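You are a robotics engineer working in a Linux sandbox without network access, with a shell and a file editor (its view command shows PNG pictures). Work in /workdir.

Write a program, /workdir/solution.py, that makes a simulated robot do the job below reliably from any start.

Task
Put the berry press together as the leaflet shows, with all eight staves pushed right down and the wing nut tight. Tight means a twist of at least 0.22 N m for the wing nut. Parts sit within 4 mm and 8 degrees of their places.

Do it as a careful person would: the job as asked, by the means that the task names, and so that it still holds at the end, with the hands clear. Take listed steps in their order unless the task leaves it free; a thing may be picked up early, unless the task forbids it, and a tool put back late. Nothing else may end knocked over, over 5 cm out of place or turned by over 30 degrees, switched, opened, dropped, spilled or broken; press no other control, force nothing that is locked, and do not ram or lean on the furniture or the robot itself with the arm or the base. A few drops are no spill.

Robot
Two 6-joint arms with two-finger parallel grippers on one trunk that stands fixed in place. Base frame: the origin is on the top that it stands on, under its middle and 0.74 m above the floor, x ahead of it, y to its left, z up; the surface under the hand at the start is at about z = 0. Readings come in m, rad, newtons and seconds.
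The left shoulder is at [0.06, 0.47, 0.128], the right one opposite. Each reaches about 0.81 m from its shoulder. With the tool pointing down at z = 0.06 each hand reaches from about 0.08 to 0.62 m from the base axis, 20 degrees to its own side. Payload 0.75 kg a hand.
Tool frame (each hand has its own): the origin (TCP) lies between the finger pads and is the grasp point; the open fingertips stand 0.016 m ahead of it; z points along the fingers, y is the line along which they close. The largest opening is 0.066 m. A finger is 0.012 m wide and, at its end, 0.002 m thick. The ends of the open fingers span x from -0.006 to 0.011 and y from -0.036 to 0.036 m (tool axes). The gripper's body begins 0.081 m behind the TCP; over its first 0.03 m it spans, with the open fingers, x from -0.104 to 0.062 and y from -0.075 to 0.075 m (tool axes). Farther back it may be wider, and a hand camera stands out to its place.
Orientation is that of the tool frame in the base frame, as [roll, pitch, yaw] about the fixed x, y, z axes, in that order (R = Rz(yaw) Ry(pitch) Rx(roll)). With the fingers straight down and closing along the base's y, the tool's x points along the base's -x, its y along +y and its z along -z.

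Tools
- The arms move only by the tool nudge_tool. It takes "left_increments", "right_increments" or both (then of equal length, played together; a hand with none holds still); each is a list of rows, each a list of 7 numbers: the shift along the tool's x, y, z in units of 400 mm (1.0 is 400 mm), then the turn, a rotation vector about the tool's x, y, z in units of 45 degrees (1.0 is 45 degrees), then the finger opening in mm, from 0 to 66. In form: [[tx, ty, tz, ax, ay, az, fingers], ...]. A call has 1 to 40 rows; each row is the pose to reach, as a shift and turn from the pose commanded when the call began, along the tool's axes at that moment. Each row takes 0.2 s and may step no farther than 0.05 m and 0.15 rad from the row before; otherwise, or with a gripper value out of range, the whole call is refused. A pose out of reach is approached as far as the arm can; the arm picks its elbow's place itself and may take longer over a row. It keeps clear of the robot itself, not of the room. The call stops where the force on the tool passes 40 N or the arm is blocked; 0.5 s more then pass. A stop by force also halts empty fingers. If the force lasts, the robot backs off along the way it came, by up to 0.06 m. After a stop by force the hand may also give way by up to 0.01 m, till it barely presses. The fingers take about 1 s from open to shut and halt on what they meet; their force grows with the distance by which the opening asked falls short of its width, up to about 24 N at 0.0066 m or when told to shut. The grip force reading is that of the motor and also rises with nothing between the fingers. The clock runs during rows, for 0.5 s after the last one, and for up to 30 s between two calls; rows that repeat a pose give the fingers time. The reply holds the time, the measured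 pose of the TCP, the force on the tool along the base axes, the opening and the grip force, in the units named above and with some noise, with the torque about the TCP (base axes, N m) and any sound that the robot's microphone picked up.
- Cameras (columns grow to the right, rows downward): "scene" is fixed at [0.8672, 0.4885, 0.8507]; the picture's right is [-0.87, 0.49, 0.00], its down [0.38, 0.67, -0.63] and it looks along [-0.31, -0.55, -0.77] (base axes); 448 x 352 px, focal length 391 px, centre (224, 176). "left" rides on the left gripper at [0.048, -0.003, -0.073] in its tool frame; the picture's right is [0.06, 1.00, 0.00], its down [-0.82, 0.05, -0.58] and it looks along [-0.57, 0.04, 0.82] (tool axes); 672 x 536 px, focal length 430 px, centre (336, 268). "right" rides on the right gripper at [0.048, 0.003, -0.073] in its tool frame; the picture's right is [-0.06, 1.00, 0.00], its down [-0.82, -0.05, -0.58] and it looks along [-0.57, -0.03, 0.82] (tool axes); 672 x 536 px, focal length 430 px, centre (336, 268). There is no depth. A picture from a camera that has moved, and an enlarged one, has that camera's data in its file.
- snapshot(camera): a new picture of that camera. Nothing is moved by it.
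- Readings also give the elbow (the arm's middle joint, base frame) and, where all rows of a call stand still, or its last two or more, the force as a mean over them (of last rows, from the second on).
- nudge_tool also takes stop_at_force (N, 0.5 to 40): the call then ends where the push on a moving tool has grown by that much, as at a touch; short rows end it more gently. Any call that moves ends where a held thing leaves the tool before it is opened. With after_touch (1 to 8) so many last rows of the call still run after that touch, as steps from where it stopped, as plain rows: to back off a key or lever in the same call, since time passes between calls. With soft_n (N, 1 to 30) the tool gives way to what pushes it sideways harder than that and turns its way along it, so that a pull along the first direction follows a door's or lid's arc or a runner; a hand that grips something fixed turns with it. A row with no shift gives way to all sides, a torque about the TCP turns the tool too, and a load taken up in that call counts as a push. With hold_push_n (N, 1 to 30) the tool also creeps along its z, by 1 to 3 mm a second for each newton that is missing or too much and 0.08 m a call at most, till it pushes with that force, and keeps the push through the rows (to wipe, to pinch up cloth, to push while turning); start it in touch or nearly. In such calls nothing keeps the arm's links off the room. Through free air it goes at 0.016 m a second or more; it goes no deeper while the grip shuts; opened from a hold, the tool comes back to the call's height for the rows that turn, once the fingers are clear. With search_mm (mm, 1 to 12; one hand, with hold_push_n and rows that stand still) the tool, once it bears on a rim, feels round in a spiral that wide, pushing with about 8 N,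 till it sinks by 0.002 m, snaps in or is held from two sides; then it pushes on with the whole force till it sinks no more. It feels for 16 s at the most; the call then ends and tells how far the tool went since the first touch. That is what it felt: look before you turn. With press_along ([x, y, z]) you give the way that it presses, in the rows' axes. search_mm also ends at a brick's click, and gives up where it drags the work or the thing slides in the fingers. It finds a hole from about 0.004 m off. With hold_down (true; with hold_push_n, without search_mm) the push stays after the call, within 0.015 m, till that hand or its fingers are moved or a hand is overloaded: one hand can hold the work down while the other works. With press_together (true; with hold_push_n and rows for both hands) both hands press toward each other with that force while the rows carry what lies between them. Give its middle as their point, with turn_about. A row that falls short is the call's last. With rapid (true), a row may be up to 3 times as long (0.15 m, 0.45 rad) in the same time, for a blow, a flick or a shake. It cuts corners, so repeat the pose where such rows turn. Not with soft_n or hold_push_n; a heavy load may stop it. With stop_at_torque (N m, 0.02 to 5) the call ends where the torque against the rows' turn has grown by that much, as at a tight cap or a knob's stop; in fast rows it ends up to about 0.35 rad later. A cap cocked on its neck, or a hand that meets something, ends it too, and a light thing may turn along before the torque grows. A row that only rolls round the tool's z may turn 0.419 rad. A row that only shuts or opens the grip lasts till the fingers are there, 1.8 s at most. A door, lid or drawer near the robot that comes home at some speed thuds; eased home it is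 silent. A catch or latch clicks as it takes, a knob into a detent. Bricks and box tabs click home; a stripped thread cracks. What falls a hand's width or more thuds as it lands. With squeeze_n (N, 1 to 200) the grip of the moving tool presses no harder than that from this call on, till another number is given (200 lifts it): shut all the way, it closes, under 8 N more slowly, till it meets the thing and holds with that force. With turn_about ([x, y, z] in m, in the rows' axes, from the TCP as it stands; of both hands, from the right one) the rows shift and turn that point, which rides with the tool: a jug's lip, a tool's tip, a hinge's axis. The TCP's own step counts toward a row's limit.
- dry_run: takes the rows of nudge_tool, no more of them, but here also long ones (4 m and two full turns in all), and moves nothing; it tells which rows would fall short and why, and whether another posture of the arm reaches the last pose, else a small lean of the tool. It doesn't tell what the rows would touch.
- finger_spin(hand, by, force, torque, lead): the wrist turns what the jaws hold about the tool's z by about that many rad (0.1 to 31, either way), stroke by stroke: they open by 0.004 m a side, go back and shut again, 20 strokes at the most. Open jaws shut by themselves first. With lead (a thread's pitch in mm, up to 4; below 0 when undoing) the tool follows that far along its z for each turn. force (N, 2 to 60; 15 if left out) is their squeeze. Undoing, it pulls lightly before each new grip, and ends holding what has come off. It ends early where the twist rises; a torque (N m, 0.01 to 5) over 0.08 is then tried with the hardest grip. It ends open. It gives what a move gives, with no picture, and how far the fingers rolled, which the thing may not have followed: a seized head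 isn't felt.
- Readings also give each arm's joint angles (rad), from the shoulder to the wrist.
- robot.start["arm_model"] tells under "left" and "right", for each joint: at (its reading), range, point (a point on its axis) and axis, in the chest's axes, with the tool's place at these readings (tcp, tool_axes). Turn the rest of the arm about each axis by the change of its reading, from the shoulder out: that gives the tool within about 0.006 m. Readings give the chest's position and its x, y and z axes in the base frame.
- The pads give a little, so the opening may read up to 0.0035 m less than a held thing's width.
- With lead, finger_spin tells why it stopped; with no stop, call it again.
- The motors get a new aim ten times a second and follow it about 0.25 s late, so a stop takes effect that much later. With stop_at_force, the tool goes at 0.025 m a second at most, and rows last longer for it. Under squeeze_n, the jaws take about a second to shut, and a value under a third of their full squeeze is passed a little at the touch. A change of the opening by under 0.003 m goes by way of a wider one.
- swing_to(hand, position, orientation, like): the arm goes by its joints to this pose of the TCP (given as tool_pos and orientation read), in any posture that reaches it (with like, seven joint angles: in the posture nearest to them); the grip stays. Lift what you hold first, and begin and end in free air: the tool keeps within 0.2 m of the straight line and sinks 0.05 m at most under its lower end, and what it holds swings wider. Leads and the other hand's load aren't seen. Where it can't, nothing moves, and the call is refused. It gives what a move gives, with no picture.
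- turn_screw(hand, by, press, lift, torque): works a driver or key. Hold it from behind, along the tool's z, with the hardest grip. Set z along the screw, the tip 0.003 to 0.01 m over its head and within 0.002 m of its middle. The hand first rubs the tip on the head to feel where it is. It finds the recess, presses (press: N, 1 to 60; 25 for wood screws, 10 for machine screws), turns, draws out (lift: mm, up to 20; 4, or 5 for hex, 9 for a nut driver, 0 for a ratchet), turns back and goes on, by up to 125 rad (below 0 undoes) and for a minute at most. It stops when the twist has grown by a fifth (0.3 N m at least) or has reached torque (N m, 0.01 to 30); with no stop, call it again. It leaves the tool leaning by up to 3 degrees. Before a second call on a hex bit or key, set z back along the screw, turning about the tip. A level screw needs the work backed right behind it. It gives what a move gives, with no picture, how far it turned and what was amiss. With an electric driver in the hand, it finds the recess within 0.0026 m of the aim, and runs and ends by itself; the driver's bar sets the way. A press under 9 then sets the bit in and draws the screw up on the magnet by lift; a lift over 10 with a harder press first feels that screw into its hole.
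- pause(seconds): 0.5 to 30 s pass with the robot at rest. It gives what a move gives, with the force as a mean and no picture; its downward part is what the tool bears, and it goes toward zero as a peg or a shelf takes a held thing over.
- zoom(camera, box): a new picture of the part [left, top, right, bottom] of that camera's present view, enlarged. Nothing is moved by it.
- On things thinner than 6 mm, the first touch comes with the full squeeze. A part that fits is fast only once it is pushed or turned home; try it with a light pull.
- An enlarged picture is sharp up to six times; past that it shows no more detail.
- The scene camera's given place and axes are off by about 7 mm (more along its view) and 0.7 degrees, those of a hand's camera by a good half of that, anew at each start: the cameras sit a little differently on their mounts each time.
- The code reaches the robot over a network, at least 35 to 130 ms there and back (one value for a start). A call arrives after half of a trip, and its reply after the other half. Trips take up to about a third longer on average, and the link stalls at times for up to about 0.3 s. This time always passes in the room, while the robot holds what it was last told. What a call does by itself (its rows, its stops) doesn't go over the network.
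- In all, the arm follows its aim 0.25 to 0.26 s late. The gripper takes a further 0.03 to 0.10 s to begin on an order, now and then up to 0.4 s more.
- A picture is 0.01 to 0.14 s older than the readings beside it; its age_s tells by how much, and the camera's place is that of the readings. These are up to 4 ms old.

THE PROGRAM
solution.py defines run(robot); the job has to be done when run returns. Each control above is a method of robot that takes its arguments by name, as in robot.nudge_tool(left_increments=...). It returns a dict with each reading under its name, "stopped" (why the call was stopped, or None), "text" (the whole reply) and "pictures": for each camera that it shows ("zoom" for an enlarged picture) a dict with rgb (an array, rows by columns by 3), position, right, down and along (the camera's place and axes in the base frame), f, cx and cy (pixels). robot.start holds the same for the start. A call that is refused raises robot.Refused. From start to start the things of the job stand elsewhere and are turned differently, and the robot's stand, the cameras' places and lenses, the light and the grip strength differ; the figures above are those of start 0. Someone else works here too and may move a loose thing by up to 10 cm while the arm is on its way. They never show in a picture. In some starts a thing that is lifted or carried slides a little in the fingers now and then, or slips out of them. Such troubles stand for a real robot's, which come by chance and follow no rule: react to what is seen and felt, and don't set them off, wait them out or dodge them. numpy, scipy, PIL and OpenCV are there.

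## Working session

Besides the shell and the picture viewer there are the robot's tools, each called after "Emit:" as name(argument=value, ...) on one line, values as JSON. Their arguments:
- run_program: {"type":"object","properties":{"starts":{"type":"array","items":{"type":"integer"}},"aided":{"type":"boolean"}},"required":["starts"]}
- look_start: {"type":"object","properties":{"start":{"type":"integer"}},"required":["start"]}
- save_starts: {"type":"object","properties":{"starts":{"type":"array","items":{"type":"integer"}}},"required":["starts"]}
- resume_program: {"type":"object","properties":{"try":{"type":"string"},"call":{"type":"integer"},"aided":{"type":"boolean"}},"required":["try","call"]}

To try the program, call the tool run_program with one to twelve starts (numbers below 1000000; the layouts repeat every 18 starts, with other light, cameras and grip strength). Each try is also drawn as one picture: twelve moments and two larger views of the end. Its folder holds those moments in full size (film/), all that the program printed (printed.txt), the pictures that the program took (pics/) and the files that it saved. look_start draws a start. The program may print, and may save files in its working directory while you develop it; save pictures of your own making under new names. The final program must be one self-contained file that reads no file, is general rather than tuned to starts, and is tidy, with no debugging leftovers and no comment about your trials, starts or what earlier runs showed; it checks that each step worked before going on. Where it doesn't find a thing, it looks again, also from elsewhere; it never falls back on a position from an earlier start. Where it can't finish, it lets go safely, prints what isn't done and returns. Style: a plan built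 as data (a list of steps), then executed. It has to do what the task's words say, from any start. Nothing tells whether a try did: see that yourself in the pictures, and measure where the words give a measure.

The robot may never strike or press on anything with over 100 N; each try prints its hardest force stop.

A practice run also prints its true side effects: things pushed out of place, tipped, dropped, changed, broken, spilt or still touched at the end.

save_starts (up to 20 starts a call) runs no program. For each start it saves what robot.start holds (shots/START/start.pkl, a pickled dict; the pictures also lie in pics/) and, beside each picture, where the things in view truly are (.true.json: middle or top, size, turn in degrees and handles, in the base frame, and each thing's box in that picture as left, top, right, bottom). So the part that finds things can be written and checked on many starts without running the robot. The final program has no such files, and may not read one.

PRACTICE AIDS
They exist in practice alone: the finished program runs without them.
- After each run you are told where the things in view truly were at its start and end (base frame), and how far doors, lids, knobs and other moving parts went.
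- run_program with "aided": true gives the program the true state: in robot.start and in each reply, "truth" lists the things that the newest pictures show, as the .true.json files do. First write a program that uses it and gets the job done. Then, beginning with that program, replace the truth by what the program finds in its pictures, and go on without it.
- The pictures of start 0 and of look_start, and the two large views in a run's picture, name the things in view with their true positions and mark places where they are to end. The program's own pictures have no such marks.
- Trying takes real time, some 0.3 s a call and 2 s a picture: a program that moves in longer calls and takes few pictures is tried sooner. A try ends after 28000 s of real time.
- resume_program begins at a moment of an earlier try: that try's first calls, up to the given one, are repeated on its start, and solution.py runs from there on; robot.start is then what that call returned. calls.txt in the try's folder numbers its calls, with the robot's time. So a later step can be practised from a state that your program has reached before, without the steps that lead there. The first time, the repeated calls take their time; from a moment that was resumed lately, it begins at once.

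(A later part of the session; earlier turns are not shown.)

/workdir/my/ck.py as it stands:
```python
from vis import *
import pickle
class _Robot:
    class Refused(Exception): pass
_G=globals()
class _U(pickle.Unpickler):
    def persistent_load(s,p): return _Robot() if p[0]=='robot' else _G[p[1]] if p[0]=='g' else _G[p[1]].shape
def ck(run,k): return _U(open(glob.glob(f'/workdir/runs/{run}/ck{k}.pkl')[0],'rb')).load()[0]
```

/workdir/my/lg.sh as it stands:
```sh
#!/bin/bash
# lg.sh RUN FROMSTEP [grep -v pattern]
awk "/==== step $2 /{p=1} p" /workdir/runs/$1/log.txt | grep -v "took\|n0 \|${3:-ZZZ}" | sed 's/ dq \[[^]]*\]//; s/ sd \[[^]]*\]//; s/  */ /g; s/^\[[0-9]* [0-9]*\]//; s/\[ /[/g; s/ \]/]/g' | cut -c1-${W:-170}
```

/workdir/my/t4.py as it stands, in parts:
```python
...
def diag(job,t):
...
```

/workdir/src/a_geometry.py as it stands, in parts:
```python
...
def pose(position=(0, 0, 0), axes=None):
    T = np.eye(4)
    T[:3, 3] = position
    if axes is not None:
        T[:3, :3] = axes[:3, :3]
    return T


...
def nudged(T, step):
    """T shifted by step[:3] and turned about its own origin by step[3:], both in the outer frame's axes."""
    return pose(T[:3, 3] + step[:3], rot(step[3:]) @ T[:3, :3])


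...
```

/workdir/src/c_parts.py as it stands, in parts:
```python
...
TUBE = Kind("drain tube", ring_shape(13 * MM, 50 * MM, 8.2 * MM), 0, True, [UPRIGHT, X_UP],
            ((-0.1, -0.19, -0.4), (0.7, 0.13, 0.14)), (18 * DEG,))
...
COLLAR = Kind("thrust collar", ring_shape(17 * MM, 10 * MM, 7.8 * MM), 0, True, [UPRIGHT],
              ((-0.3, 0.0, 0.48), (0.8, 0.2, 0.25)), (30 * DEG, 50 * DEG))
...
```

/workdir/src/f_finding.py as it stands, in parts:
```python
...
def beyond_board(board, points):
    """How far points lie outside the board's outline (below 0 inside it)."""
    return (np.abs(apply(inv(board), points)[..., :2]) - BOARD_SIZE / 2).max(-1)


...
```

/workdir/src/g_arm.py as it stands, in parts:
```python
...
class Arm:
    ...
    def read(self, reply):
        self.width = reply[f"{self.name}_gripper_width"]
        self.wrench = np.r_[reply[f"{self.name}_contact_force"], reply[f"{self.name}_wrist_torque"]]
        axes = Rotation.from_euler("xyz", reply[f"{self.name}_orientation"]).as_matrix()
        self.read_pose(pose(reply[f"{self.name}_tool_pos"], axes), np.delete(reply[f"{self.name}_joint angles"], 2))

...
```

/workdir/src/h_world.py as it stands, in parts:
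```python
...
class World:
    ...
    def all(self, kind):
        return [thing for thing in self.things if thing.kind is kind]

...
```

```bash
cd /workdir; my/lg.sh 016_start3 17 'allow' | grep -B12 -A12 'missed'; echo; my/lg.sh 016_start0 15 | head -12; echo;  my/lg.sh 016_start9 12 | sed -n '/line_up/,$p' | head -14;  my/lg.sh 016_start16 11 | head
```

```text
 see#229 r>cage 0.81 n203 [-0.3 0.2 0.1] [0. 0. 0.]
 see#230 r>block 0.79 n182 [-0.1 -0.1 -0.2] [0.1 -0.2 -0.]
 see#231 r>collar 0.62 n75 [0. 0.1 0.4] [-0.1 0.1 -0.]
 see#232 r>nut 0.64 n238 [-0.2 -0.1 -0.1] [0.1 0. 5.6]
 see#233 r>nut 0.64 n238 [-0.2 -0.1 -0.1] [0.1 0. 5.6]
 NUT rise 1.7
 grip_nut wing nut
 r 14 rows at [457. -225. 233.] err [1.2 -0.1 -0.4] 0.3° w39.6
 r 8 rows at [458. -222. 192.] err [2.1 -0.7 -0.1] 0.3° w39.6
 r 5 rows at [456. -222. 189.] err [0.2 -0.9 -3.3] 0.4° w39.6
 shut_on right wing nut 
 r 6 rows at [457. -221. 245.] err [0.7 -0.2 -1.7] 0.1° w40.1
 PRINT tighten the wing nut: the fingers missed the wing nut, shutting to 32 mm
 grip_nut wing nut
 r 3 rows at [457. -221. 245.] err [0.8 -0.1 -1.7] 0.1° w40.1
 r 9 rows at [456. -221. 190.] err [0.4 -0.1 -2.2] 0.2° w40.1
 r 5 rows at [456. -222. 192.] err [-0.1 -0.7 -0.1] 0.1° w40.1
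 shut_on right wing nut 
 r 3 rows at [456. -221. 191.] err [0.3 -0.6 1.3] 0.4° w23.6
 r 33 rows at [456. -225. 190.] err [0.5 -1.3 0.2] 0.4° w23.5
 TWIST 3.97 q5 2.788 lag 0.011 [8.5 4.3 0.5 -0.27 0.18 0.08] z 190.2
 let_go right 
 r 5 rows at [455. -224. 232.] err [-0.2 -0.8 0.1] 0.3° w40.3
 see#234 r>pan+6 0.69 n649 [-0.1 0.2 -0.1] [0.1 -0. -0.]
 see#235 r>pan+6 0.69 n651 [-0.2 0.2 -0.1] [0.1 -0. -0.]

 ==== step 15 fit the thrust collar
 search 
 search 
 relay thrust collar right
 r 17 rows at [309. -498. 280.] err [-1.7 1.6 2.3] 0.7° w36.8
 pick left thrust collar 
 l 24 rows at [651. 114. 66.] err [-0.7 1. -0.9] 0.2° w52.1
 see#119 l>collar 0.64 n150 [1.7 -2.2 3.7] [-0.4 0.8 -0.5]
 PRINT fit the thrust collar: the thrust collar lies otherwise than it seemed
 search 
 search 
 relay thrust collar right

 line_up pressing plate 
 PRINT fit the pressing plate: the press is not where it was
 r 10 rows at [468. -226. 235.] err [0.9 0.8 0.4] 0.1° w30.5
 line_up pressing plate 
 PRINT fit the pressing plate: the press is not where it was
 r 10 rows at [468. -227. 234.] err [0.2 -0.3 -0.1] 0.2° w30.5
 line_up pressing plate 
 PRINT fit the pressing plate: the press is not where it was
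 r 10 rows at [468. -227. 234.] err [0.6 -0.8 -0.4] 0.2° w30.5
 line_up pressing plate 
 PRINT fit the pressing plate: the press is not where it was
 PRINT GAVE UP at fit the pressing plate
 left offsets [-0.14 0.05 -0.33 -0.12 1.19 -5.3] [1.93 -0.52 0.7] [-0.04 -0.04] mount [-5.64 0.66 3.43] trim [-1.24 1.85 -0.02 1.29 -1.29 -1.64 -3.1 0.74 -0.05 3.21 -0.52
 right offsets [0.52 -0.25 0.33 -0.68 -1.33 2.25] [-0.91 -0.83 2.89] [0.11 -0.01] mount [-2.27 1.85 -0.49] trim [0.48 -8.5 -1.99 0.17 1.89 2.2 -0.34 0.55 -2.05 3.44 -4.81
 ==== step 11 fit the drain tube
 search 
 search 
 relay drain tube right
 PRINT fit the drain tube: neither hand can get at the drain tube
 search 
 search 
 relay drain tube right
 PRINT fit the drain tube: neither hand can get at the drain tube
 search 
```

```bash
cd /workdir/my; cat > dg.py <<'E'
from ck import *
exec(open('t4.py').read().split('import collections')[1].split('_r=Assembly')[0])
def loadjob(run,k): return ck(run,k)
E
cat > t5.py <<'E'
from dg import *
job=ck('016_start16',11); t=job.all(TUBE)[0]; diag(job,t); print(job.leaflet[:3,3], job.site)
job=ck('016_start16',1); t=job.all(TUBE)[0]; job.site=np.array([.49,-.3,.014]); diag(job,t)
job=ck('016_start0',15); t=job.all(COLLAR)[0]; diag(job,t); print(t.pose[:3,2],beyond_board(job.board.pose,t.position))
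t.local=nudged(t.local,np.array([.001,-.002,.003,0,0,0])); diag(job,t)
E
OMP_NUM_THREADS=1 python3 t5.py;  OMP_NUM_THREADS=1 python3 sv.py '016_start0' 119
```

```text
drain tube [ 0.326 -0.31   0.013] tilt 89.0
 spots 1277 [(np.float64(0.2), [0.48, -0.52]), (np.float64(0.2), [0.5, -0.51]), (np.float64(0.21), [0.5, -0.52])]
  left r 0.824 0 0 0 [] []
  right r 0.311 292 161 0 [] []
     t30 lift 0.3 [10, 8, -22, 30, 4] 8.7
     t30 lift 0.0 [9, 30, -1, 30, 30] 9.2
     t56 lift 6.8 [9, 18, -34, 30, -26] 8.6
     t53 lift 41.1 [23, 18, -22, 30, -16] 17.0
     t53 lift 7.0 [-4, -3, -27, 30, -30] 6.9
[ 0.2752 -0.0811  0.    ] [ 0.4912 -0.2962  0.014 ]
drain tube [ 0.321 -0.305  0.013] tilt 89.0
 spots 967 [(np.float64(0.22), [0.41, -0.57]), (np.float64(0.22), [0.4, -0.57]), (np.float64(0.22), [0.43, -0.57])]
  left r 0.818 0 0 0 [] []
  right r 0.309 292 163 49 [(30, 60), (33, 60), (34, 56), (34, 60), (36, 56), (37, 56)] [True, True, True]
thrust collar [0.69  0.098 0.013] tilt 35.0
 spots 1216 [(np.float64(0.23), [0.39, -0.05]), (np.float64(0.24), [0.41, -0.05]), (np.float64(0.24), [0.38, -0.06])]
  left r 0.732 12 12 1 [(41, 75)] [True]
  right r 0.848 0 0 0 [] []
[ 0.5762 -0.0071  0.8173] 0.01074866955943174
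thrust collar [0.691 0.096 0.016] tilt 35.0
 spots 1216 [(np.float64(0.23), [0.39, -0.05]), (np.float64(0.24), [0.41, -0.05]), (np.float64(0.24), [0.38, -0.06])]
  left r 0.733 12 12 9 [(41, 75), (46, 75), (49, 82), (55, 90)] [True, True, True]
  right r 0.848 0 0 0 [] []
```

View /workdir/my/a.png

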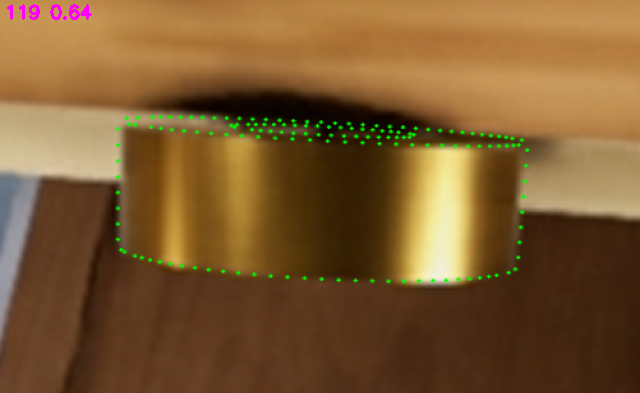

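```bash
cd /workdir; W=420 my/lg.sh 016_start3 17 'None' | grep -A16 'stopped in'; grep -c SOUND runs/016*/log.txt; grep SOUND runs/016*/log.txt | cut -c1-200 | head
```

```text
 nudge_tool {'stop_at_torque': 0.25} | stopped in row 7 (right hand): the torque grew by the amount asked; the commanded pose is now the measured one | ["right joints allow a turn about the tool's z of: [5.061, -0.873]", 'stopped in row 7 (right hand): the torque grew by the amount asked; the commanded pose is now the measured one']
 r 46 rows at [454. -221. 191.] err [-2.3 4.4 2.] 84.8° w23.4
 TWIST 5.52 q5 -1.998 lag 0.003 [-3.3 -1.5 -0.7 0.25 -0.17 -0.26] z 190.8
 r 2 rows at [454. -221. 191.] err [-0.1 -0.1 0.] 1.8° w23.4
 TWIST 0.03 q5 -2.000 lag 0.035 [-4.4 -3.2 0.2 0.37 -0.22 0.04] z 190.8
 r 2 rows at [454. -221. 191.] err [-0.1 -0.2 -0.1] 3.4° w23.4
 TWIST 0.03 q5 -1.998 lag 0.063 [4.8 2.1 3.3 -0.07 0.33 0.3] z 190.7
 r 2 rows at [454. -221. 191.] err [-0.1 -0.3 -0.1] 4.4° w23.4
 TWIST 0.03 q5 -1.984 lag 0.079 [5.2 2.3 5.1 -0.06 0.33 0.42] z 190.7
 let_go right 
 r 5 rows at [455. -221. 225.] err [0.9 0.3 -7.7] 2.0° w39.8
 see#242 r>pan+6 0.72 n629 [0.1 0. -0.] [0. -0. -0.]
 see#243 r>pan+6 0.72 n629 [0.1 0. -0.1] [0. -0. -0.1]
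 see#244 r>pan 0.00 n18 [0.2 0.1 0.6] [0. -0. 0.]
 see#245 r>cage 0.78 n222 [0.1 -0. -0.] [0. -0. 0.]
 see#246 r>block 0.72 n139 [0.1 0.1 -0.1] [0. -0.1 -0.1]
 see#247 r>collar 0.65 n76 [0. -0.3 0.3] [0. -0.2 -0.]
runs/016_start0/log.txt:0
runs/016_start16/log.txt:0
runs/016_start3/log.txt:0
runs/016_start9/log.txt:0
```

```bash
cd /workdir; wc -l src/*.py my/tail.py; cat my/build.sh; cat src/l_plan.py
```

```text
   118 src/a_geometry.py
   119 src/b_shapes.py
   196 src/c_parts.py
   237 src/d_vision.py
    95 src/e_belief.py
   197 src/f_finding.py
   271 src/g_arm.py
   228 src/h_world.py
   142 src/i_grasps.py
   202 src/j_handling.py
   567 src/k_assembly.py
    44 src/l_plan.py
    98 my/tail.py
  2514 total
#!/bin/bash
cd /workdir; cat src/*.py > solution.py
if [ "$1" != final ]; then cat my/tail.py >> solution.py; echo "$1" > my/conf.json; fi
OMP_NUM_THREADS=1 python3 -c "exec(open('solution.py').read())"


# ---------------------------------------------------------------- the plan

@dataclass
class Step:
    name: str
    do: Callable
    worked: Callable
    arguments: tuple = ()


def make_plan():
    nut = on_spindle(NUT, PAN_FLOOR + 126 * MM)
    seats = [("the cage", Seat(CAGE, PAN, shift(z=PAN_FLOOR + 30 * MM), 10 * MM))]
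    seats += [(f"stave {number + 1}", in_slot(number)) for number in range(8)]
    seats += [("the drain tube", on_spindle(TUBE, PAN_FLOOR)),
              ("the pressing plate", on_spindle(PLATE, PAN_FLOOR + 50 * MM)),
              ("the lower block", on_spindle(BLOCK, PAN_FLOOR + 84 * MM)),
              ("the upper block", on_spindle(BLOCK, PAN_FLOOR + 100 * MM, np.pi / 2)),
              ("the thrust collar", on_spindle(COLLAR, PAN_FLOOR + 116 * MM)),
              ("the wing nut", nut)]
    return [Step("find the parts", Assembly.survey, lambda job: all(thing.found for thing in job.things)),
            Step("bring the pan within reach", Assembly.bring_pan, Assembly.pan_is_near),
            *[Step(f"fit {name}", Assembly.fit_part, Assembly.is_seated, (seat,)) for name, seat in seats],
            Step("tighten the wing nut", Assembly.screw_down, Assembly.is_tight, (nut,))]


def carry_out(job, step, tries=4):
    for _ in range(tries):
        try:
            step.do(job, *step.arguments)
            if step.worked(job, *step.arguments):
                return True
        except Trouble as trouble:
            print(f"{step.name}: {trouble}")
    return False


def run(robot):
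    job, plan = Assembly(robot), make_plan()
    for step in plan:
        if not carry_out(job, step):
            return
```

```bash
cd /workdir; cat src/k_assembly.py
```

```text
# ---------------------------------------------------------------- putting the press together

WORKING_REACH = 0.475
ROLL_END = 2.8
MOST_SLANT = {CAGE: 4 * DEG, TUBE: 4 * DEG, NUT: 4 * DEG, PLATE: 31 * DEG, BLOCK: 31 * DEG, COLLAR: 31 * DEG}


@dataclass(eq=False)
class Seat:
    """Where a part belongs: a pose in the frame of the pan or the cage."""
    kind: Kind
    base: Kind
    local: np.ndarray
    entry: float              # how high above its seat it meets the mouth that it has to go into or over
    thing: Thing = None
    hold: tuple = None        # the tool's pose in the part's frame as it was let go, and the pinch


def on_spindle(kind, bottom, yaw=0.0):
    return Seat(kind, PAN, shift(z=bottom + kind.height(UPRIGHT)) @ turn(EZ, yaw), SPINDLE_TOP - bottom)


def in_slot(number):
    return Seat(STAVE, CAGE, turn(EZ, number * np.pi / 4) @ shift(SLOT_RADIUS, 0, 10 * MM), 60 * MM)


def to_segment(points, a, b):
    """How far points lie from the way from a to b, seen from above."""
    points, way = (points - a)[..., :2], (b - a)[:2]
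    return np.linalg.norm(points - np.clip(points @ way / (way @ way + 1e-9), 0, 1)[..., None] * way, axis=-1)


class Assembly(Handling):
    def __init__(self, robot):
        super().__init__(robot)
        self.pan, self.cage = self.all(PAN)[0], self.all(CAGE)[0]
        self.helper, self.builder = self.arms
        self.site = self.meeting = None

    def loose(self, kind=None):
        return [t for t in self.things if not t.fitted and t is not self.pan and kind in (None, t.kind)]

    def survey(self):
        """Finds the parts, and learns how each hand truly stands."""
        self.find_board()
        for arm in self.arms:
            self.rest(arm)
        self.discover(self.mosaic(self.cells()), self.scene, self.cells(), self.things)
        staves = [t.position for t in self.all(STAVE) if t.found]
        if not staves or not self.pan.found:
            self.search([self.pan, self.all(STAVE)[0]])
            staves = [t.position for t in self.all(STAVE) if t.found]
        self.helper, self.builder = sorted(self.arms, key=lambda arm: norm(arm.shoulder - np.mean(staves, 0)))
        for arm, place in ((self.helper, np.mean(staves, 0)), (self.builder, self.pan.position + 0.1 * self.builder.side * EY)):
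            view = self.inspect(arm, place * [1, 1, 0], landmarks=5)
            if view:
                self.discover(view, arm.camera, self.cells(place, 0.2), self.things)
            self.rest(arm)
        self.search(self.things)

    # ---- room to work

    def standing(self, thing):
        """What a hand has to mind as it gets a thing, the arms aside."""
        return self.obstacles(thing, *self.arms)

    def hinders(self, kind, points, site):
        """Whether a thing with these points would be in the way of the pan, or of a hand beside the press."""
        start, spout = self.pan.position, self.pan.pose[:3, :3] @ [0, -0.09, 0]
        for offset, radius, height in ((0 * spout, PAN_RADIUS + 10 * MM, 0), (spout, 35 * MM, 32 * MM)):
            way = to_segment(points, start + offset, site + offset)
            nearing = way < to_segment(points, start + offset, start + offset) - 2 * MM
            if ((way < radius) & nearing & (points[:, 2] > height)).any():
                return True
        return kind is not CAGE and norm((points.mean(0) - site)[:2]) < 0.15

    def is_gettable(self, thing, obstacles, arms=None):
        return any(next(free_grasps(arm, thing, obstacles, lambda grasp: release_pose(thing.kind, grasp.held) is not None), None)
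                   for arm in arms or self.arms)

    def choose_site(self):
        """A place on the board where the builder reaches all round the press, and what must be moved beforehand."""
        options, leaflet = [], Obstacles([(LEAFLET, self.leaflet)], self.board.pose)
        for x, y in itertools.product(np.arange(-0.09, 0.091, 0.015), np.arange(-0.33, 0.331, 0.015)):
            site = apply(self.board.pose, [x, y, BOARD_TOP])
            if 0.36 < norm((site - self.builder.shoulder)[:2]) < WORKING_REACH:
                blockers = [t for t in self.loose() if self.hinders(t.kind, apply(t.pose, t.shape.corners), site)]
                cramped = sum(not self.works_at(self.builder, site + [*p, 0.07], leaflet) for p in circle(0.06, 6))
                cost = 0.5 * norm(site - self.pan.position) + 0.12 * len(blockers) + 1.5 * max(0, 0.22 - abs(site[1]))
                options.append((cost + 0.5 * cramped, site, blockers))
        far = [t for t in self.loose() if t.kind not in (STAVE, CAGE) and norm((t.position - self.builder.shoulder)[:2]) > 0.58]
        choices = []
        for _, self.site, blockers in sorted(options, key=lambda option: option[0])[:80:3]:
            if all(self.free_spots(thing, self.builder) for thing in blockers):
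                later = Obstacles([(PRESS, shift(*self.site)), (LEAFLET, self.leaflet)], self.board.pose)
                blockers += [t for t in far if t not in blockers and not self.is_gettable(t, later)]
                movable = [t for t in blockers if self.is_gettable(t, self.standing(t))]
                choices.append((len(blockers) - len(movable), self.site, movable))
                if len(movable) == len(blockers):
                    break
        if not choices:
            raise Trouble("there is no room to work in")
        _, self.site, movable = min(choices, key=lambda choice: choice[0])
        return sorted(movable, key=lambda thing: -thing.shape.radius)

    def works_at(self, arm, spot, obstacles):
        """Whether an arm has the reach and the room to point straight down at a spot."""
        T = pose(spot + 0.03 * EZ, turn(EZ, heading_of(spot - arm.shoulder)) @ pose(axes=DOWN))
        joints = [arm.joints_for(moved(T, rise * EZ), 0.1) for rise in (0, STAND_OFF)]
        return all(q is not None for q in joints) and obstacles.gap(arm.bodies(joints[0])[3:]) > 12 * MM

    def free_spots(self, thing, taker):
        """Level places [(cost, point)] with room round them; the best are where the taker reaches from straight above."""
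        radius = {CAGE: 66 * MM, TUBE: 13 * MM}.get(thing.kind, thing.shape.radius)
        grid = np.array([[x, y, 0] for x in np.arange(-0.42, 0.14, 0.015) for y in np.arange(-0.54, 0.55, 0.015)])
        spots = apply(self.board.pose, grid[np.abs(grid[:, 1]) + radius < 0.575])
        reaches = np.linalg.norm((spots - taker.shoulder)[:, :2], axis=1)
        outside, obstacles = beyond_board(self.board.pose, spots), self.standing(thing)
        others = obstacles.points
        gaps = KDTree(others[:, :2]).query(spots[:, :2])[0] - radius
        tall = KDTree(others[others[:, 2] > 0.08, :2]).query(spots[:, :2])[0]
        usable = (reaches > 0.17 + radius) & (gaps > 18 * MM) & ((outside > radius + 0.01) | (outside < -0.5 * radius - 0.012))
        to_site = np.linalg.norm(spots - self.site, axis=1)
        costs = (0.5 * np.linalg.norm(spots - thing.position, axis=1) + 0.3 * to_site + 4 * np.maximum(0, 0.055 - gaps)
                 + 3 * np.maximum(0, 0.13 - tall) + 3 * np.maximum(0, 0.33 - reaches) + 2 * np.maximum(0, reaches - 0.54)
                 + sum(0.5 * (np.linalg.norm((spots - p)[:, :2], axis=1) < 0.04) for p in thing.left_at))
        ring = np.c_[circle(radius + 6 * MM, 12), np.full(12, 0.05)]
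        free = [k for k in np.argsort(costs) if usable[k] and not self.hinders(thing.kind, spots[k] + ring, self.site)]
        for rank, k in enumerate(free):
            if rank > 150 or not self.works_at(taker, spots[k], obstacles):
                costs[k] += 0.2 + 1.5 * to_site[k]
        return [(costs[k], spots[k] + EZ * self.level(spots[k])) for k in sorted(free, key=lambda k: costs[k])]

    def table_plan(self, arm, thing, held, width, spots, suits=lambda goal: True):
        """The best (cost, pose) in which an arm that holds a thing like this can let go of it at one of the spots."""
        way, obstacles, near = release_pose(thing.kind, held), self.standing(thing), []
        if way is None:
            return None
        reach = 0.6 + HAND * norm((way @ held)[:2, 2])
        for cost, p in spots:
            if len(near) < 14 and norm((p - arm.shoulder)[:2]) < reach - 0.025 and all(norm(p - n) > 25 * MM for _, n in near):
                near.append((cost, p))

        def fits(goal, bodies):
            return (obstacles.gap(bodies) > 9 * MM and obstacles.gap([(thing.shape, goal)]) > 12 * MM
                    and obstacles.height(bodies) > 0 and arm.joints_for(goal @ held @ shift(z=-STAND_OFF), 0.05) is not None
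                    and not self.hinders(thing.kind, apply(goal, thing.shape.corners), self.site) and suits(goal))

        goals = [(3 * cost, shift(*p + EZ * (thing.kind.height(way) + 3 * MM)) @ turn(EZ, yaw) @ way)
                 for cost, p in near for yaw in np.arange(24) * 15 * DEG]
        return best_goal(arm, held, width + 14 * MM, goals, (0, 0.042), fits)

    def set_aside(self, arm, taker):
        """Puts what an arm holds on the table, if possible so that the taker can get at it."""
        thing, checks = arm.held, itertools.count()

        def suits(goal):
            there = SimpleNamespace(kind=thing.kind, shape=thing.shape, pose=self.fallen_flat(thing.kind, goal))
            return next(checks) < 12 and self.is_gettable(there, self.standing(thing), [taker])

        task = arm, thing, inv(thing.local), arm.hold.width, self.free_spots(thing, taker)
        plan = self.table_plan(*task, suits) or self.table_plan(*task)
        if plan is None:
            raise Trouble(f"there is no place to put the {thing.kind.name} down")
        self.put_down(arm, plan[1])

    def relay(self, thing, taker):
        """Moves a thing towards where the taker gets it from straight above, the right way up and out of the way."""
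        spots, options = self.free_spots(thing, taker), []
        for arm in self.arms:
            tried = set()

            def style(grasp):
                return round(slant(thing.kind, grasp.held) / (15 * DEG)), grasp.held[2, 0] > 0

            for grasp in free_grasps(arm, thing, self.standing(thing),
                                     lambda g: style(g) not in tried and release_pose(thing.kind, g.held) is not None):
                tried.add(style(grasp))
                plan = self.table_plan(arm, thing, grasp.held, grasp.pinch.width, spots)
                if plan:
                    options.append((plan[0] + 0.5 * grasp.cost, arm, grasp))
        if not options:
            raise Trouble(f"neither hand can get at the {thing.kind.name}")
        _, arm, grasp = min(options, key=lambda option: option[0])
        self.make_way(arm)
        self.pick(arm, thing, grasp)
        self.set_aside(arm, taker)

    def towing_poses(self, arm, end, heading):
        """Poses that point one way and hold the spindle while the pan slides to an end; None if there are none."""
        obstacles, poses, last = self.standing(self.pan), [], 0
        for place in np.linspace(self.pan.position, end, 8):
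            for pitch in sorted(np.arange(20, 80, 2) * DEG, key=lambda pitch: abs(pitch - last)):
                axes = turn(EZ, heading) @ turn(EY, -pitch) @ pose(axes=DOWN)
                T = shift(*place) @ tool_at(SPINDLE, axes[:3, 2], axes[:3, 1])
                q = arm.joints_for(T, 0.08)
                if q is not None and abs(q[3]) < 1.7 and obstacles.gap(arm.bodies(q, 45 * MM)) > 9 * MM:
                    break
            else:
                return None
            poses.append(T)
            last = pitch
        return poses

    def tow(self, arm, poses):
        """Slides the pan along by its spindle."""
        pan, start = self.pan, self.pan.position
        self.make_way(arm)
        arm.opening = 45 * MM
        self.travel(arm, poses[0] @ shift(z=-STAND_OFF), poses[0][:3, 2])
        if not self.sight(arm, pan) or norm(pan.position - start) > 20 * MM:
            raise Trouble("the pan is not where it was")
        self.close_in(arm, moved(poses[0], pan.position - start))
        arm.set_opening(0)
        if arm.width < 6 * MM:
            raise Trouble("the fingers missed the spindle")
        grip = apply(inv(arm.pose), pan.position + SPINDLE.centre)
        goals = [q for a, b in itertools.pairwise([arm.pose_at(arm.goal), *poses[1:]]) for q in arm.line(a, b)]
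        for _ in range(4):
            arm.follow(goals + goals[-1:], free=False)
            short = (poses[-1][:3, 3] - arm.position) * [1, 1, 0]
            if not 10 * MM < norm(short) < 60 * MM or arm.joints_for(moved(arm.pose_at(arm.goal), short)) is None:
                break
            goals = arm.onward(0.8 * short)
        arm.relax()
        stands = pose([*apply(arm.pose, grip)[:2], BOARD_TOP], pan.pose)
        arm.set_opening(45 * MM)
        self.withdraw(arm, -0.07 * arm.pose[:3, 2])
        pan.put(stands, spread_of(np.array([4, 4, 0.3]) * MM, np.array([0.3, 0.3, 15]) * DEG))
        pan.found = False
        self.search([pan])

    def bring_pan(self):
        """Clears the way and slides the pan to the site; where the builder cannot get at it, the helper brings it nearer."""
        self.search(self.things)
        for thing in self.choose_site():
            self.search([thing])
            self.relay(thing, self.builder)
        if self.pan_is_near():
            return
        start, swings = self.pan.position, np.array([-8, 0, *range(10, 81, 10)]) * DEG
        for arm, share in [(self.builder, 1)] + [(self.helper, share) for share in (0.6, 0.45, 0.3, 0.15)]:
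            for heading in heading_of(start - arm.shoulder) - arm.side * swings:
                poses = self.towing_poses(arm, start + share * (self.site - start), heading)
                if poses:
                    return self.tow(arm, poses)
        raise Trouble("the pan is out of reach")

    def pan_is_near(self):
        return self.pan.found and norm((self.pan.position - self.site)[:2]) < 20 * MM

    # ---- getting a part into the builder's hand

    def base_of(self, seat):
        return self.all(seat.base)[0]

    def seat_plan(self, seat, thing, held, width):
        """The best of the seat's equal poses for a thing held like this, and how far above it the hand must let go."""
        base, obstacles = self.base_of(seat).pose, self.standing(thing)
        top = SPINDLE_TOP - PAN_FLOOR + 5 * MM if seat.kind is CAGE else seat.entry
        for drop in (0, 4 * MM, 8 * MM, 12 * MM)[:4 if seat.kind in (TUBE, CAGE) else 1]:
            goals = [(0, moved(base @ seat.local @ like, drop * EZ)) for like in seat.kind.likes()]
            goals = [(cost, goal) for cost, goal in goals if (goal @ held)[2, 2] < -0.7]
            plan = best_goal(self.builder, held, width + 7 * MM, goals, (0, top + 25 * MM - drop),
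                             lambda _, bodies: obstacles.gap(bodies) > 1.2 * MM)
            if plan:
                return inv(base) @ moved(plan[1], -drop * EZ), drop
        return None

    def direct_grasp(self, seat, thing):
< truncated lines 273-284 >
...der)
                return self.pick(self.builder, thing, grasp)
            self.relay(thing, self.builder)
        raise Trouble(f"the {thing.kind.name} cannot be taken the right way")

    def meeting_poses(self, held, taken):
        """Poses for a stave between the hands, its free end towards the builder: the last one used, then others."""
        across = -self.builder.side
        for x, y, z in itertools.product(np.arange(0.38, 0.59, 0.04), np.arange(-0.04, 0.13, 0.04), (0.12, 0.16, 0.2)):
            for heading, tilt in itertools.product(np.array([45, 65, 85]) * DEG, np.array([40, 50]) * DEG):
                along = np.array([np.cos(heading) * np.sin(tilt), across * np.sin(heading) * np.sin(tilt), -np.cos(tilt)])
                level = unit(cross(along, EZ))
                side = unit(cross(held[:3, 2], taken[:3, 2]))
                axes = np.c_[along, level, cross(along, level)] @ np.array([taken[:3, 2], side, cross(taken[:3, 2], side)])
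                for roll in (0, 0.35, -0.35):
                    for flip in (0, np.pi):
                        T = pose([x, across * y, z], rot(along * (roll + flip)) @ axes)
                        if (T @ held)[2, 2] < -0.4:
                            yield T

    def meeting_plan(self, stave, held):
        """Where the helper can hold a stave out, and the builder's pose on its free end."""
        end = -int(np.sign(apply(held, FINGER_TIP * EZ)[2]))
        takes = [tool_at(STAVE_ENDS[end], -end * EZ, sign * EX) for sign in (1, -1)]
        options = []
        for T in self.meeting_poses(held, takes[0]):
            given = self.helper.joints_for(T @ held, 0.15)
            for taken in takes if given is not None else ():
                joints = [given] + [self.builder.joints_for(T @ taken @ shift(z=-back), 0.15) for back in (0, STAND_OFF)]
                if all(q is not None for q in joints):
                    strain = sum(0.4 * abs(q[3]) + 3 * max(0, 0.55 - q[4]) + 0.1 * abs(q[5]) + 3 * max(0, 0.8 - q[2]) for q in joints)
                    familiar = 0 if self.meeting is None else 5 * norm(T[:3, 3] - self.meeting)
                    options.append((strain + 5 * T[2, 3] + familiar, T, taken, joints))
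        room = self.standing(stave)
        for _, T, taken, joints in sorted(options, key=lambda option: option[0])[:400]:
            giver, *takers = [arm.bodies(q, 40 * MM) for arm, q in zip((self.helper, self.builder, self.builder), joints)]
            if all(min(room.gap(bodies), room.height(bodies)) > 22 * MM for bodies in (giver, *takers)):
                if Obstacles(giver, room.board).gap(takers[0]) > 14 * MM:
                    return T, taken, STAVE_ENDS[end]
        return None

    def fetch_stave(self):
        """The helper picks a stave up and holds it out, and the builder takes it by its end."""
        giver, taker = self.helper, self.builder
        if not giver.held:
            if not any(t.found for t in self.loose(STAVE)):
                self.search(self.loose(STAVE)[:1])
            stave = min((t for t in self.loose(STAVE) if t.found), key=lambda t: norm(t.position - giver.shoulder))
            grasps = free_grasps(giver, stave, self.standing(stave), lambda g: g.held[2, 0] * g.pinch.centre[2] < 0)
            grasp = next((g for g in itertools.islice(grasps, 6) if self.meeting_plan(stave, g.held)), None)
            if grasp is None:
                self.relay(stave, giver)
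                raise Trouble("a stave had to be moved first")
            self.pick(giver, stave, grasp)
        stave = giver.held
        plan = self.meeting_plan(stave, inv(stave.local))
        if plan is None:
            self.set_aside(giver, giver)
            raise Trouble("the stave cannot be handed over as it is held")
        T, taken, spot = plan
        self.meeting = T[:3, 3]
        self.travel(giver, T @ inv(stave.local))
        self.see_held(self.look(giver, landmarks=0), giver)
        taker.opening = 30 * MM
        self.travel(taker, stave.pose @ taken @ shift(z=-STAND_OFF), (stave.pose @ taken)[:3, 2])
        if not self.see(taker.snapshot(), taker.camera, stave):
            raise Trouble("the builder does not see the stave that is held out")
        self.close_in(taker, stave.pose @ taken)
        self.shut_on(taker, stave, spot)
        giver.held = None
        giver.set_opening(46 * MM)
        self.withdraw(giver, -0.06 * giver.pose[:3, 2])
        self.see_held(taker.snapshot(), taker)

    # ---- fitting a part

    def see_press(self, view, camera, without=()):
        """Learns where the press stands, from its pan, its cage and the topmost of the parts on its spindle."""
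        parts = [t for t in self.things if (t.fitted or t is self.pan) and t not in without]
        marks = [t for t in parts if t.kind in (PAN, CAGE)]
        marks += sorted((t for t in parts if t.kind not in (PAN, CAGE, STAVE)), key=lambda t: t.position[2])[-2:]
        slips = [spread_of(np.array([size, size, 0]) * MM, np.array([0, 0, size]) * DEG) for size in (1.5, 7)]
        self.see(view, camera, self.pan, 0.36, slips, parts, learn=False)
        return any([self.see(view, camera, mark, 0.4, group=[t for t in parts if t is mark or t.parent is mark is self.cage])
                    for mark in marks])

    def line_up(self, seat, local, rise):
        """Brings the held part to hover straight above its seat."""
        arm, thing, base = self.builder, self.builder.held, self.base_of(seat)
        for _ in range(3):
            view = arm.snapshot()
            if not self.see_press(view, arm.camera):
                self.pan.found = False
                raise Trouble("the press is not where it was")
            self.see_held(view, arm)
            T = moved(base.pose @ local @ inv(thing.local), rise * EZ)
            foot = apply(inv(arm.pose), thing.position - EZ * thing.kind.height(UPRIGHT))
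            miss = arm.miss(T, foot, EZ)
            arm.settle(T, -EZ, foot, 0.8 * MM)
            if miss < 4 * MM:
                return

    def lower(self, distance, pace):
        arm = self.builder
        goals = arm.onward(-distance * EZ, pace)
        arm.follow(goals + goals[-1:], free=False)
        self.check_hold(arm)

    def rise_of(self, seat, thing):
        return thing.position[2] - (self.base_of(seat).pose @ seat.local)[2, 3]

    def stir(self, seat, rise, widths):
        """Leads the hand round in ever wider circles while it presses on, until the held part has sunk below a rise."""
        arm, thing = self.builder, self.builder.held
        middle, last = arm.pose_at(arm.goal), 0
        for width in widths:
            if self.rise_of(seat, thing) < rise:
                break
            ring = np.c_[circle(1, 9), np.zeros(9)] * np.linspace((last + width) / 2, width, 9)[:, None] * MM
            arm.follow([arm.must_reach(moved(middle, offset)) for offset in ring], free=False)
            last = width
        if last:
            arm.follow([arm.must_reach(middle)] * 2, free=False)
        return self.rise_of(seat, thing) < rise

    def enter(self, seat, local):
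        """Gets the held part into its mouth, lining it up anew whenever it catches."""
        arm, thing = self.builder, self.builder.held
        for _ in range(4):
            self.line_up(seat, local, seat.entry + 6 * MM)
            self.lower(self.rise_of(seat, thing) - seat.entry + 9 * MM, 3 * MM)
            if self.start_thread(seat) if seat.kind is NUT else self.stir(seat, seat.entry - 4.5 * MM, (3, 4.5, 6, 7.5)):
                return
            self.withdraw(arm, 22 * MM * EZ)
        raise Trouble(f"the {thing.kind.name} does not go in")

    def take_back(self, seat):
        """Takes hold again of a part that is not well seated, and draws it out."""
        arm, thing, (held, spot) = self.builder, seat.thing, seat.hold
        arm.opening = spot.width + 9 * MM
        self.travel(arm, thing.pose @ held @ shift(z=-0.6 * STAND_OFF), (thing.pose @ held)[:3, 2])
        self.close_in(arm, thing.pose @ held)
        self.shut_on(arm, thing, spot)
        seat.thing, thing.fitted = None, False
        self.withdraw(arm, (seat.entry + 18 * MM - self.rise_of(seat, thing)) * EZ)

    def fit_part(self, seat):
        arm = self.builder
        self.find_press()
        if seat.thing:
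            self.take_back(seat)
        if not arm.held:
            self.fetch_stave() if seat.kind is STAVE else self.fetch(seat)
        thing, base = arm.held, self.base_of(seat)
        plan = self.seat_plan(seat, thing, inv(thing.local), arm.hold.width)
        if plan is None:
            self.set_aside(arm, self.helper if seat.kind is STAVE else arm)
            raise Trouble(f"the {thing.kind.name} cannot be fitted as it is held")
        local, drop = plan

        def above(rise):
            return moved(base.pose @ local @ inv(thing.local), rise * EZ)

        if seat.kind is NUT:
            local = local @ turn(EZ, ROLL_END - arm.side * arm.must_reach(above(0))[5])
        if seat.kind is CAGE and norm((thing.position - base.position)[:2]) > 15 * MM:
            self.travel(arm, above(SPINDLE_TOP - PAN_FLOOR + 12 * MM))
            arm.follow(arm.line(arm.pose_at(arm.goal), above(seat.entry + 20 * MM), 15 * MM))
        elif seat.kind is not CAGE:
            self.travel(arm, above(seat.entry + 13 * MM))
        self.enter(seat, local)
        if seat.kind is not NUT:
            self.lower(self.rise_of(seat, thing) - drop + 4 * MM, 7 * MM)
            self.stir(seat, drop + 2.5 * MM, (3, 5))
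        seat.thing, seat.hold, thing.fitted = thing, (inv(thing.local), arm.hold), True
        self.let_go(arm, 7 * MM if seat.kind is not NUT else 14 * MM, base)
        if seat.kind is not NUT:
            thing.put(base.pose @ local, spread_of(np.array([1.2, 1.2, 1]) * MM, np.array([1.5, 1.5, 3]) * DEG), base)
        self.withdraw(arm, EZ * max(0.045, SPINDLE_TOP + 0.045 - arm.position[2] if seat.kind is not STAVE else 0))

    def find_press(self):
        pass

    def is_seated(self, seat):
        """Looks at a fitted part, from elsewhere too if need be; one that is not to be seen there counts as lost."""
        arm, thing = self.builder, seat.thing
        if thing is None:
            return False
        slips = [spread_of(np.array([1, 1, 2]) * MM * size, np.array([1.5, 1.5, 3]) * DEG * size) for size in (1.5, 4)]
        for again in (False, True):
            view = self.inspect(arm, thing.position) if again else arm.snapshot()
            if view:
                self.see_press(view, arm.camera, [thing])
                if self.see(view, arm.camera, thing, 0.45, slips):
                    break
        else:
            seat.thing, thing.fitted, thing.found = None, False, False
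            thing.attach(None)
            return False
        off = inv(seat.local) @ thing.local
        tilt, angle = angle_between(off[:3, 2] * np.sign(off[2, 2]), EZ), min(norm(rotvec(off @ like)) for like in seat.kind.likes(120))
        _L('SEAT', seat.kind.name, off[:3, 3] / MM, 'tilt %.1f angle %.1f' % (tilt / DEG, angle / DEG))
        if seat.kind is NUT:
            return norm(off[:2, 3]) < 3 * MM and off[2, 3] < seat.entry and tilt < 5 * DEG
        return norm(off[:2, 3]) < 3.6 * MM and off[2, 3] < 2.5 * MM and angle < 6.5 * DEG and (seat.kind is not CAGE or tilt < 2 * DEG)

    # ---- the wing nut

    def twist(self, angle, **options):
        """Turns the held nut clockwise about its own axis; returns whether the twist rose."""
        arm = self.builder
        start = arm.pose_at(arm.goal)
        axis = apply(start, arm.held.local[:3, 3])
        angles = np.linspace(0, angle, 2 + int(abs(angle) / 0.125))[1:]
        goals = [arm.must_reach(shift(*axis) @ turn(EZ, -a) @ shift(*-axis) @ start) for a in angles]
        r = arm.follow(goals + goals[-1:], free=False, **options)
        _L('TWIST %.2f' % angle, 'q5 %.3f lag %.3f' % (arm.q[5], arm.command[5] - arm.q[5]), arm.wrench, 'z %.1f' % (arm.position[2] / MM))
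        return r["stopped"]

    def roll_left(self):
        return ROLL_END + self.builder.side * self.builder.goal[5]

    def start_thread(self, seat):
        """Turns the nut that rests on the spindle's end, and tries with a light pull whether it has taken."""
        arm = self.builder
        _L('rise %.1f' % (self.rise_of(seat, arm.held) / MM))
        self.twist(self.roll_left(), stop_at_torque=0.25)
        height = arm.position[2]
        _L('rise %.1f' % (self.rise_of(seat, arm.held) / MM))
        self.lower(arm.pose_at(arm.goal)[2, 3] - height - 12 * MM, 4 * MM)
        taken = arm.position[2] - height < 4 * MM
        _L('PULL %.1f' % ((arm.position[2] - height) / MM))
        if taken:
            arm.relax()
        return taken

    def grip_nut(self, nut):
        """Turns the open hand back as far as it can, and takes the nut by its body, between the wings."""
        arm = self.builder
        centre = apply(nut.pose, NUT_BODY.centre)
        grips = []
        for yaw in np.r_[-24:25:6, 156:205:6] * DEG:
            across = rot(EZ * (heading_of(nut.pose[:, 1]) + yaw)) @ EX
            T = shift(*centre - NUT_BODY.centre) @ tool_at(NUT_BODY, -EZ, across)
            q = arm.joints_for(T)
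            if q is not None and abs(q[5]) < ROLL_END:
                grips.append((-arm.side * q[5] + 0.01 * abs(wrap(yaw, np.pi)), T, q))
        if not grips:
            raise Trouble("the wing nut is out of reach")
        _, T, q = min(grips, key=lambda grip: grip[0])
        arm.opening = NUT_BODY.width + 14 * MM
        if norm((arm.position - T[:3, 3])[:2]) < 12 * MM and arm.in_step:
            arm.roll_to(q[5])
        else:
            self.travel(arm, moved(T, 40 * MM * EZ))
        self.close_in(arm, T)
        self.shut_on(arm, nut, replace(NUT_BODY, across=nut.pose[:3, :3].T @ T[:3, 1]))

    def release_nut(self, seat):
        arm, nut = self.builder, self.builder.held
        stands = pose([*self.pan.position[:2], nut.position[2]], turn(EZ, heading_of(nut.pose[:, 0])))
        self.let_go(arm, 14 * MM)
        nut.put(stands, spread_of(np.array([0.3, 0.3, 1]) * MM, np.array([0.5, 0.5, 4]) * DEG), self.pan)
        self.withdraw(arm, 42 * MM * EZ)
        view = arm.snapshot()
        self.see_press(view, arm.camera, [nut])
        self.see(view, arm.camera, nut, 0.4, [spread_of(np.array([0, 0, size]) * MM, np.array([0, 0, 8 * size]) * DEG) for size in (1, 4)])
        _L('NUT rise %.1f' % (self.rise_of(seat, nut) / MM))

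    def screw_down(self, seat):
        arm, nut = self.builder, seat.thing
        for _ in range(20):
            self.grip_nut(nut)
            self.lower(2 * MM, 2 * MM)
            stopped = self.twist(self.roll_left(), stop_at_torque=0.25)
            if stopped:
                for _ in range(3):
                    self.twist(0.03)
            self.release_nut(seat)
            if stopped:
                return

    def is_tight(self, seat):
        return True
```

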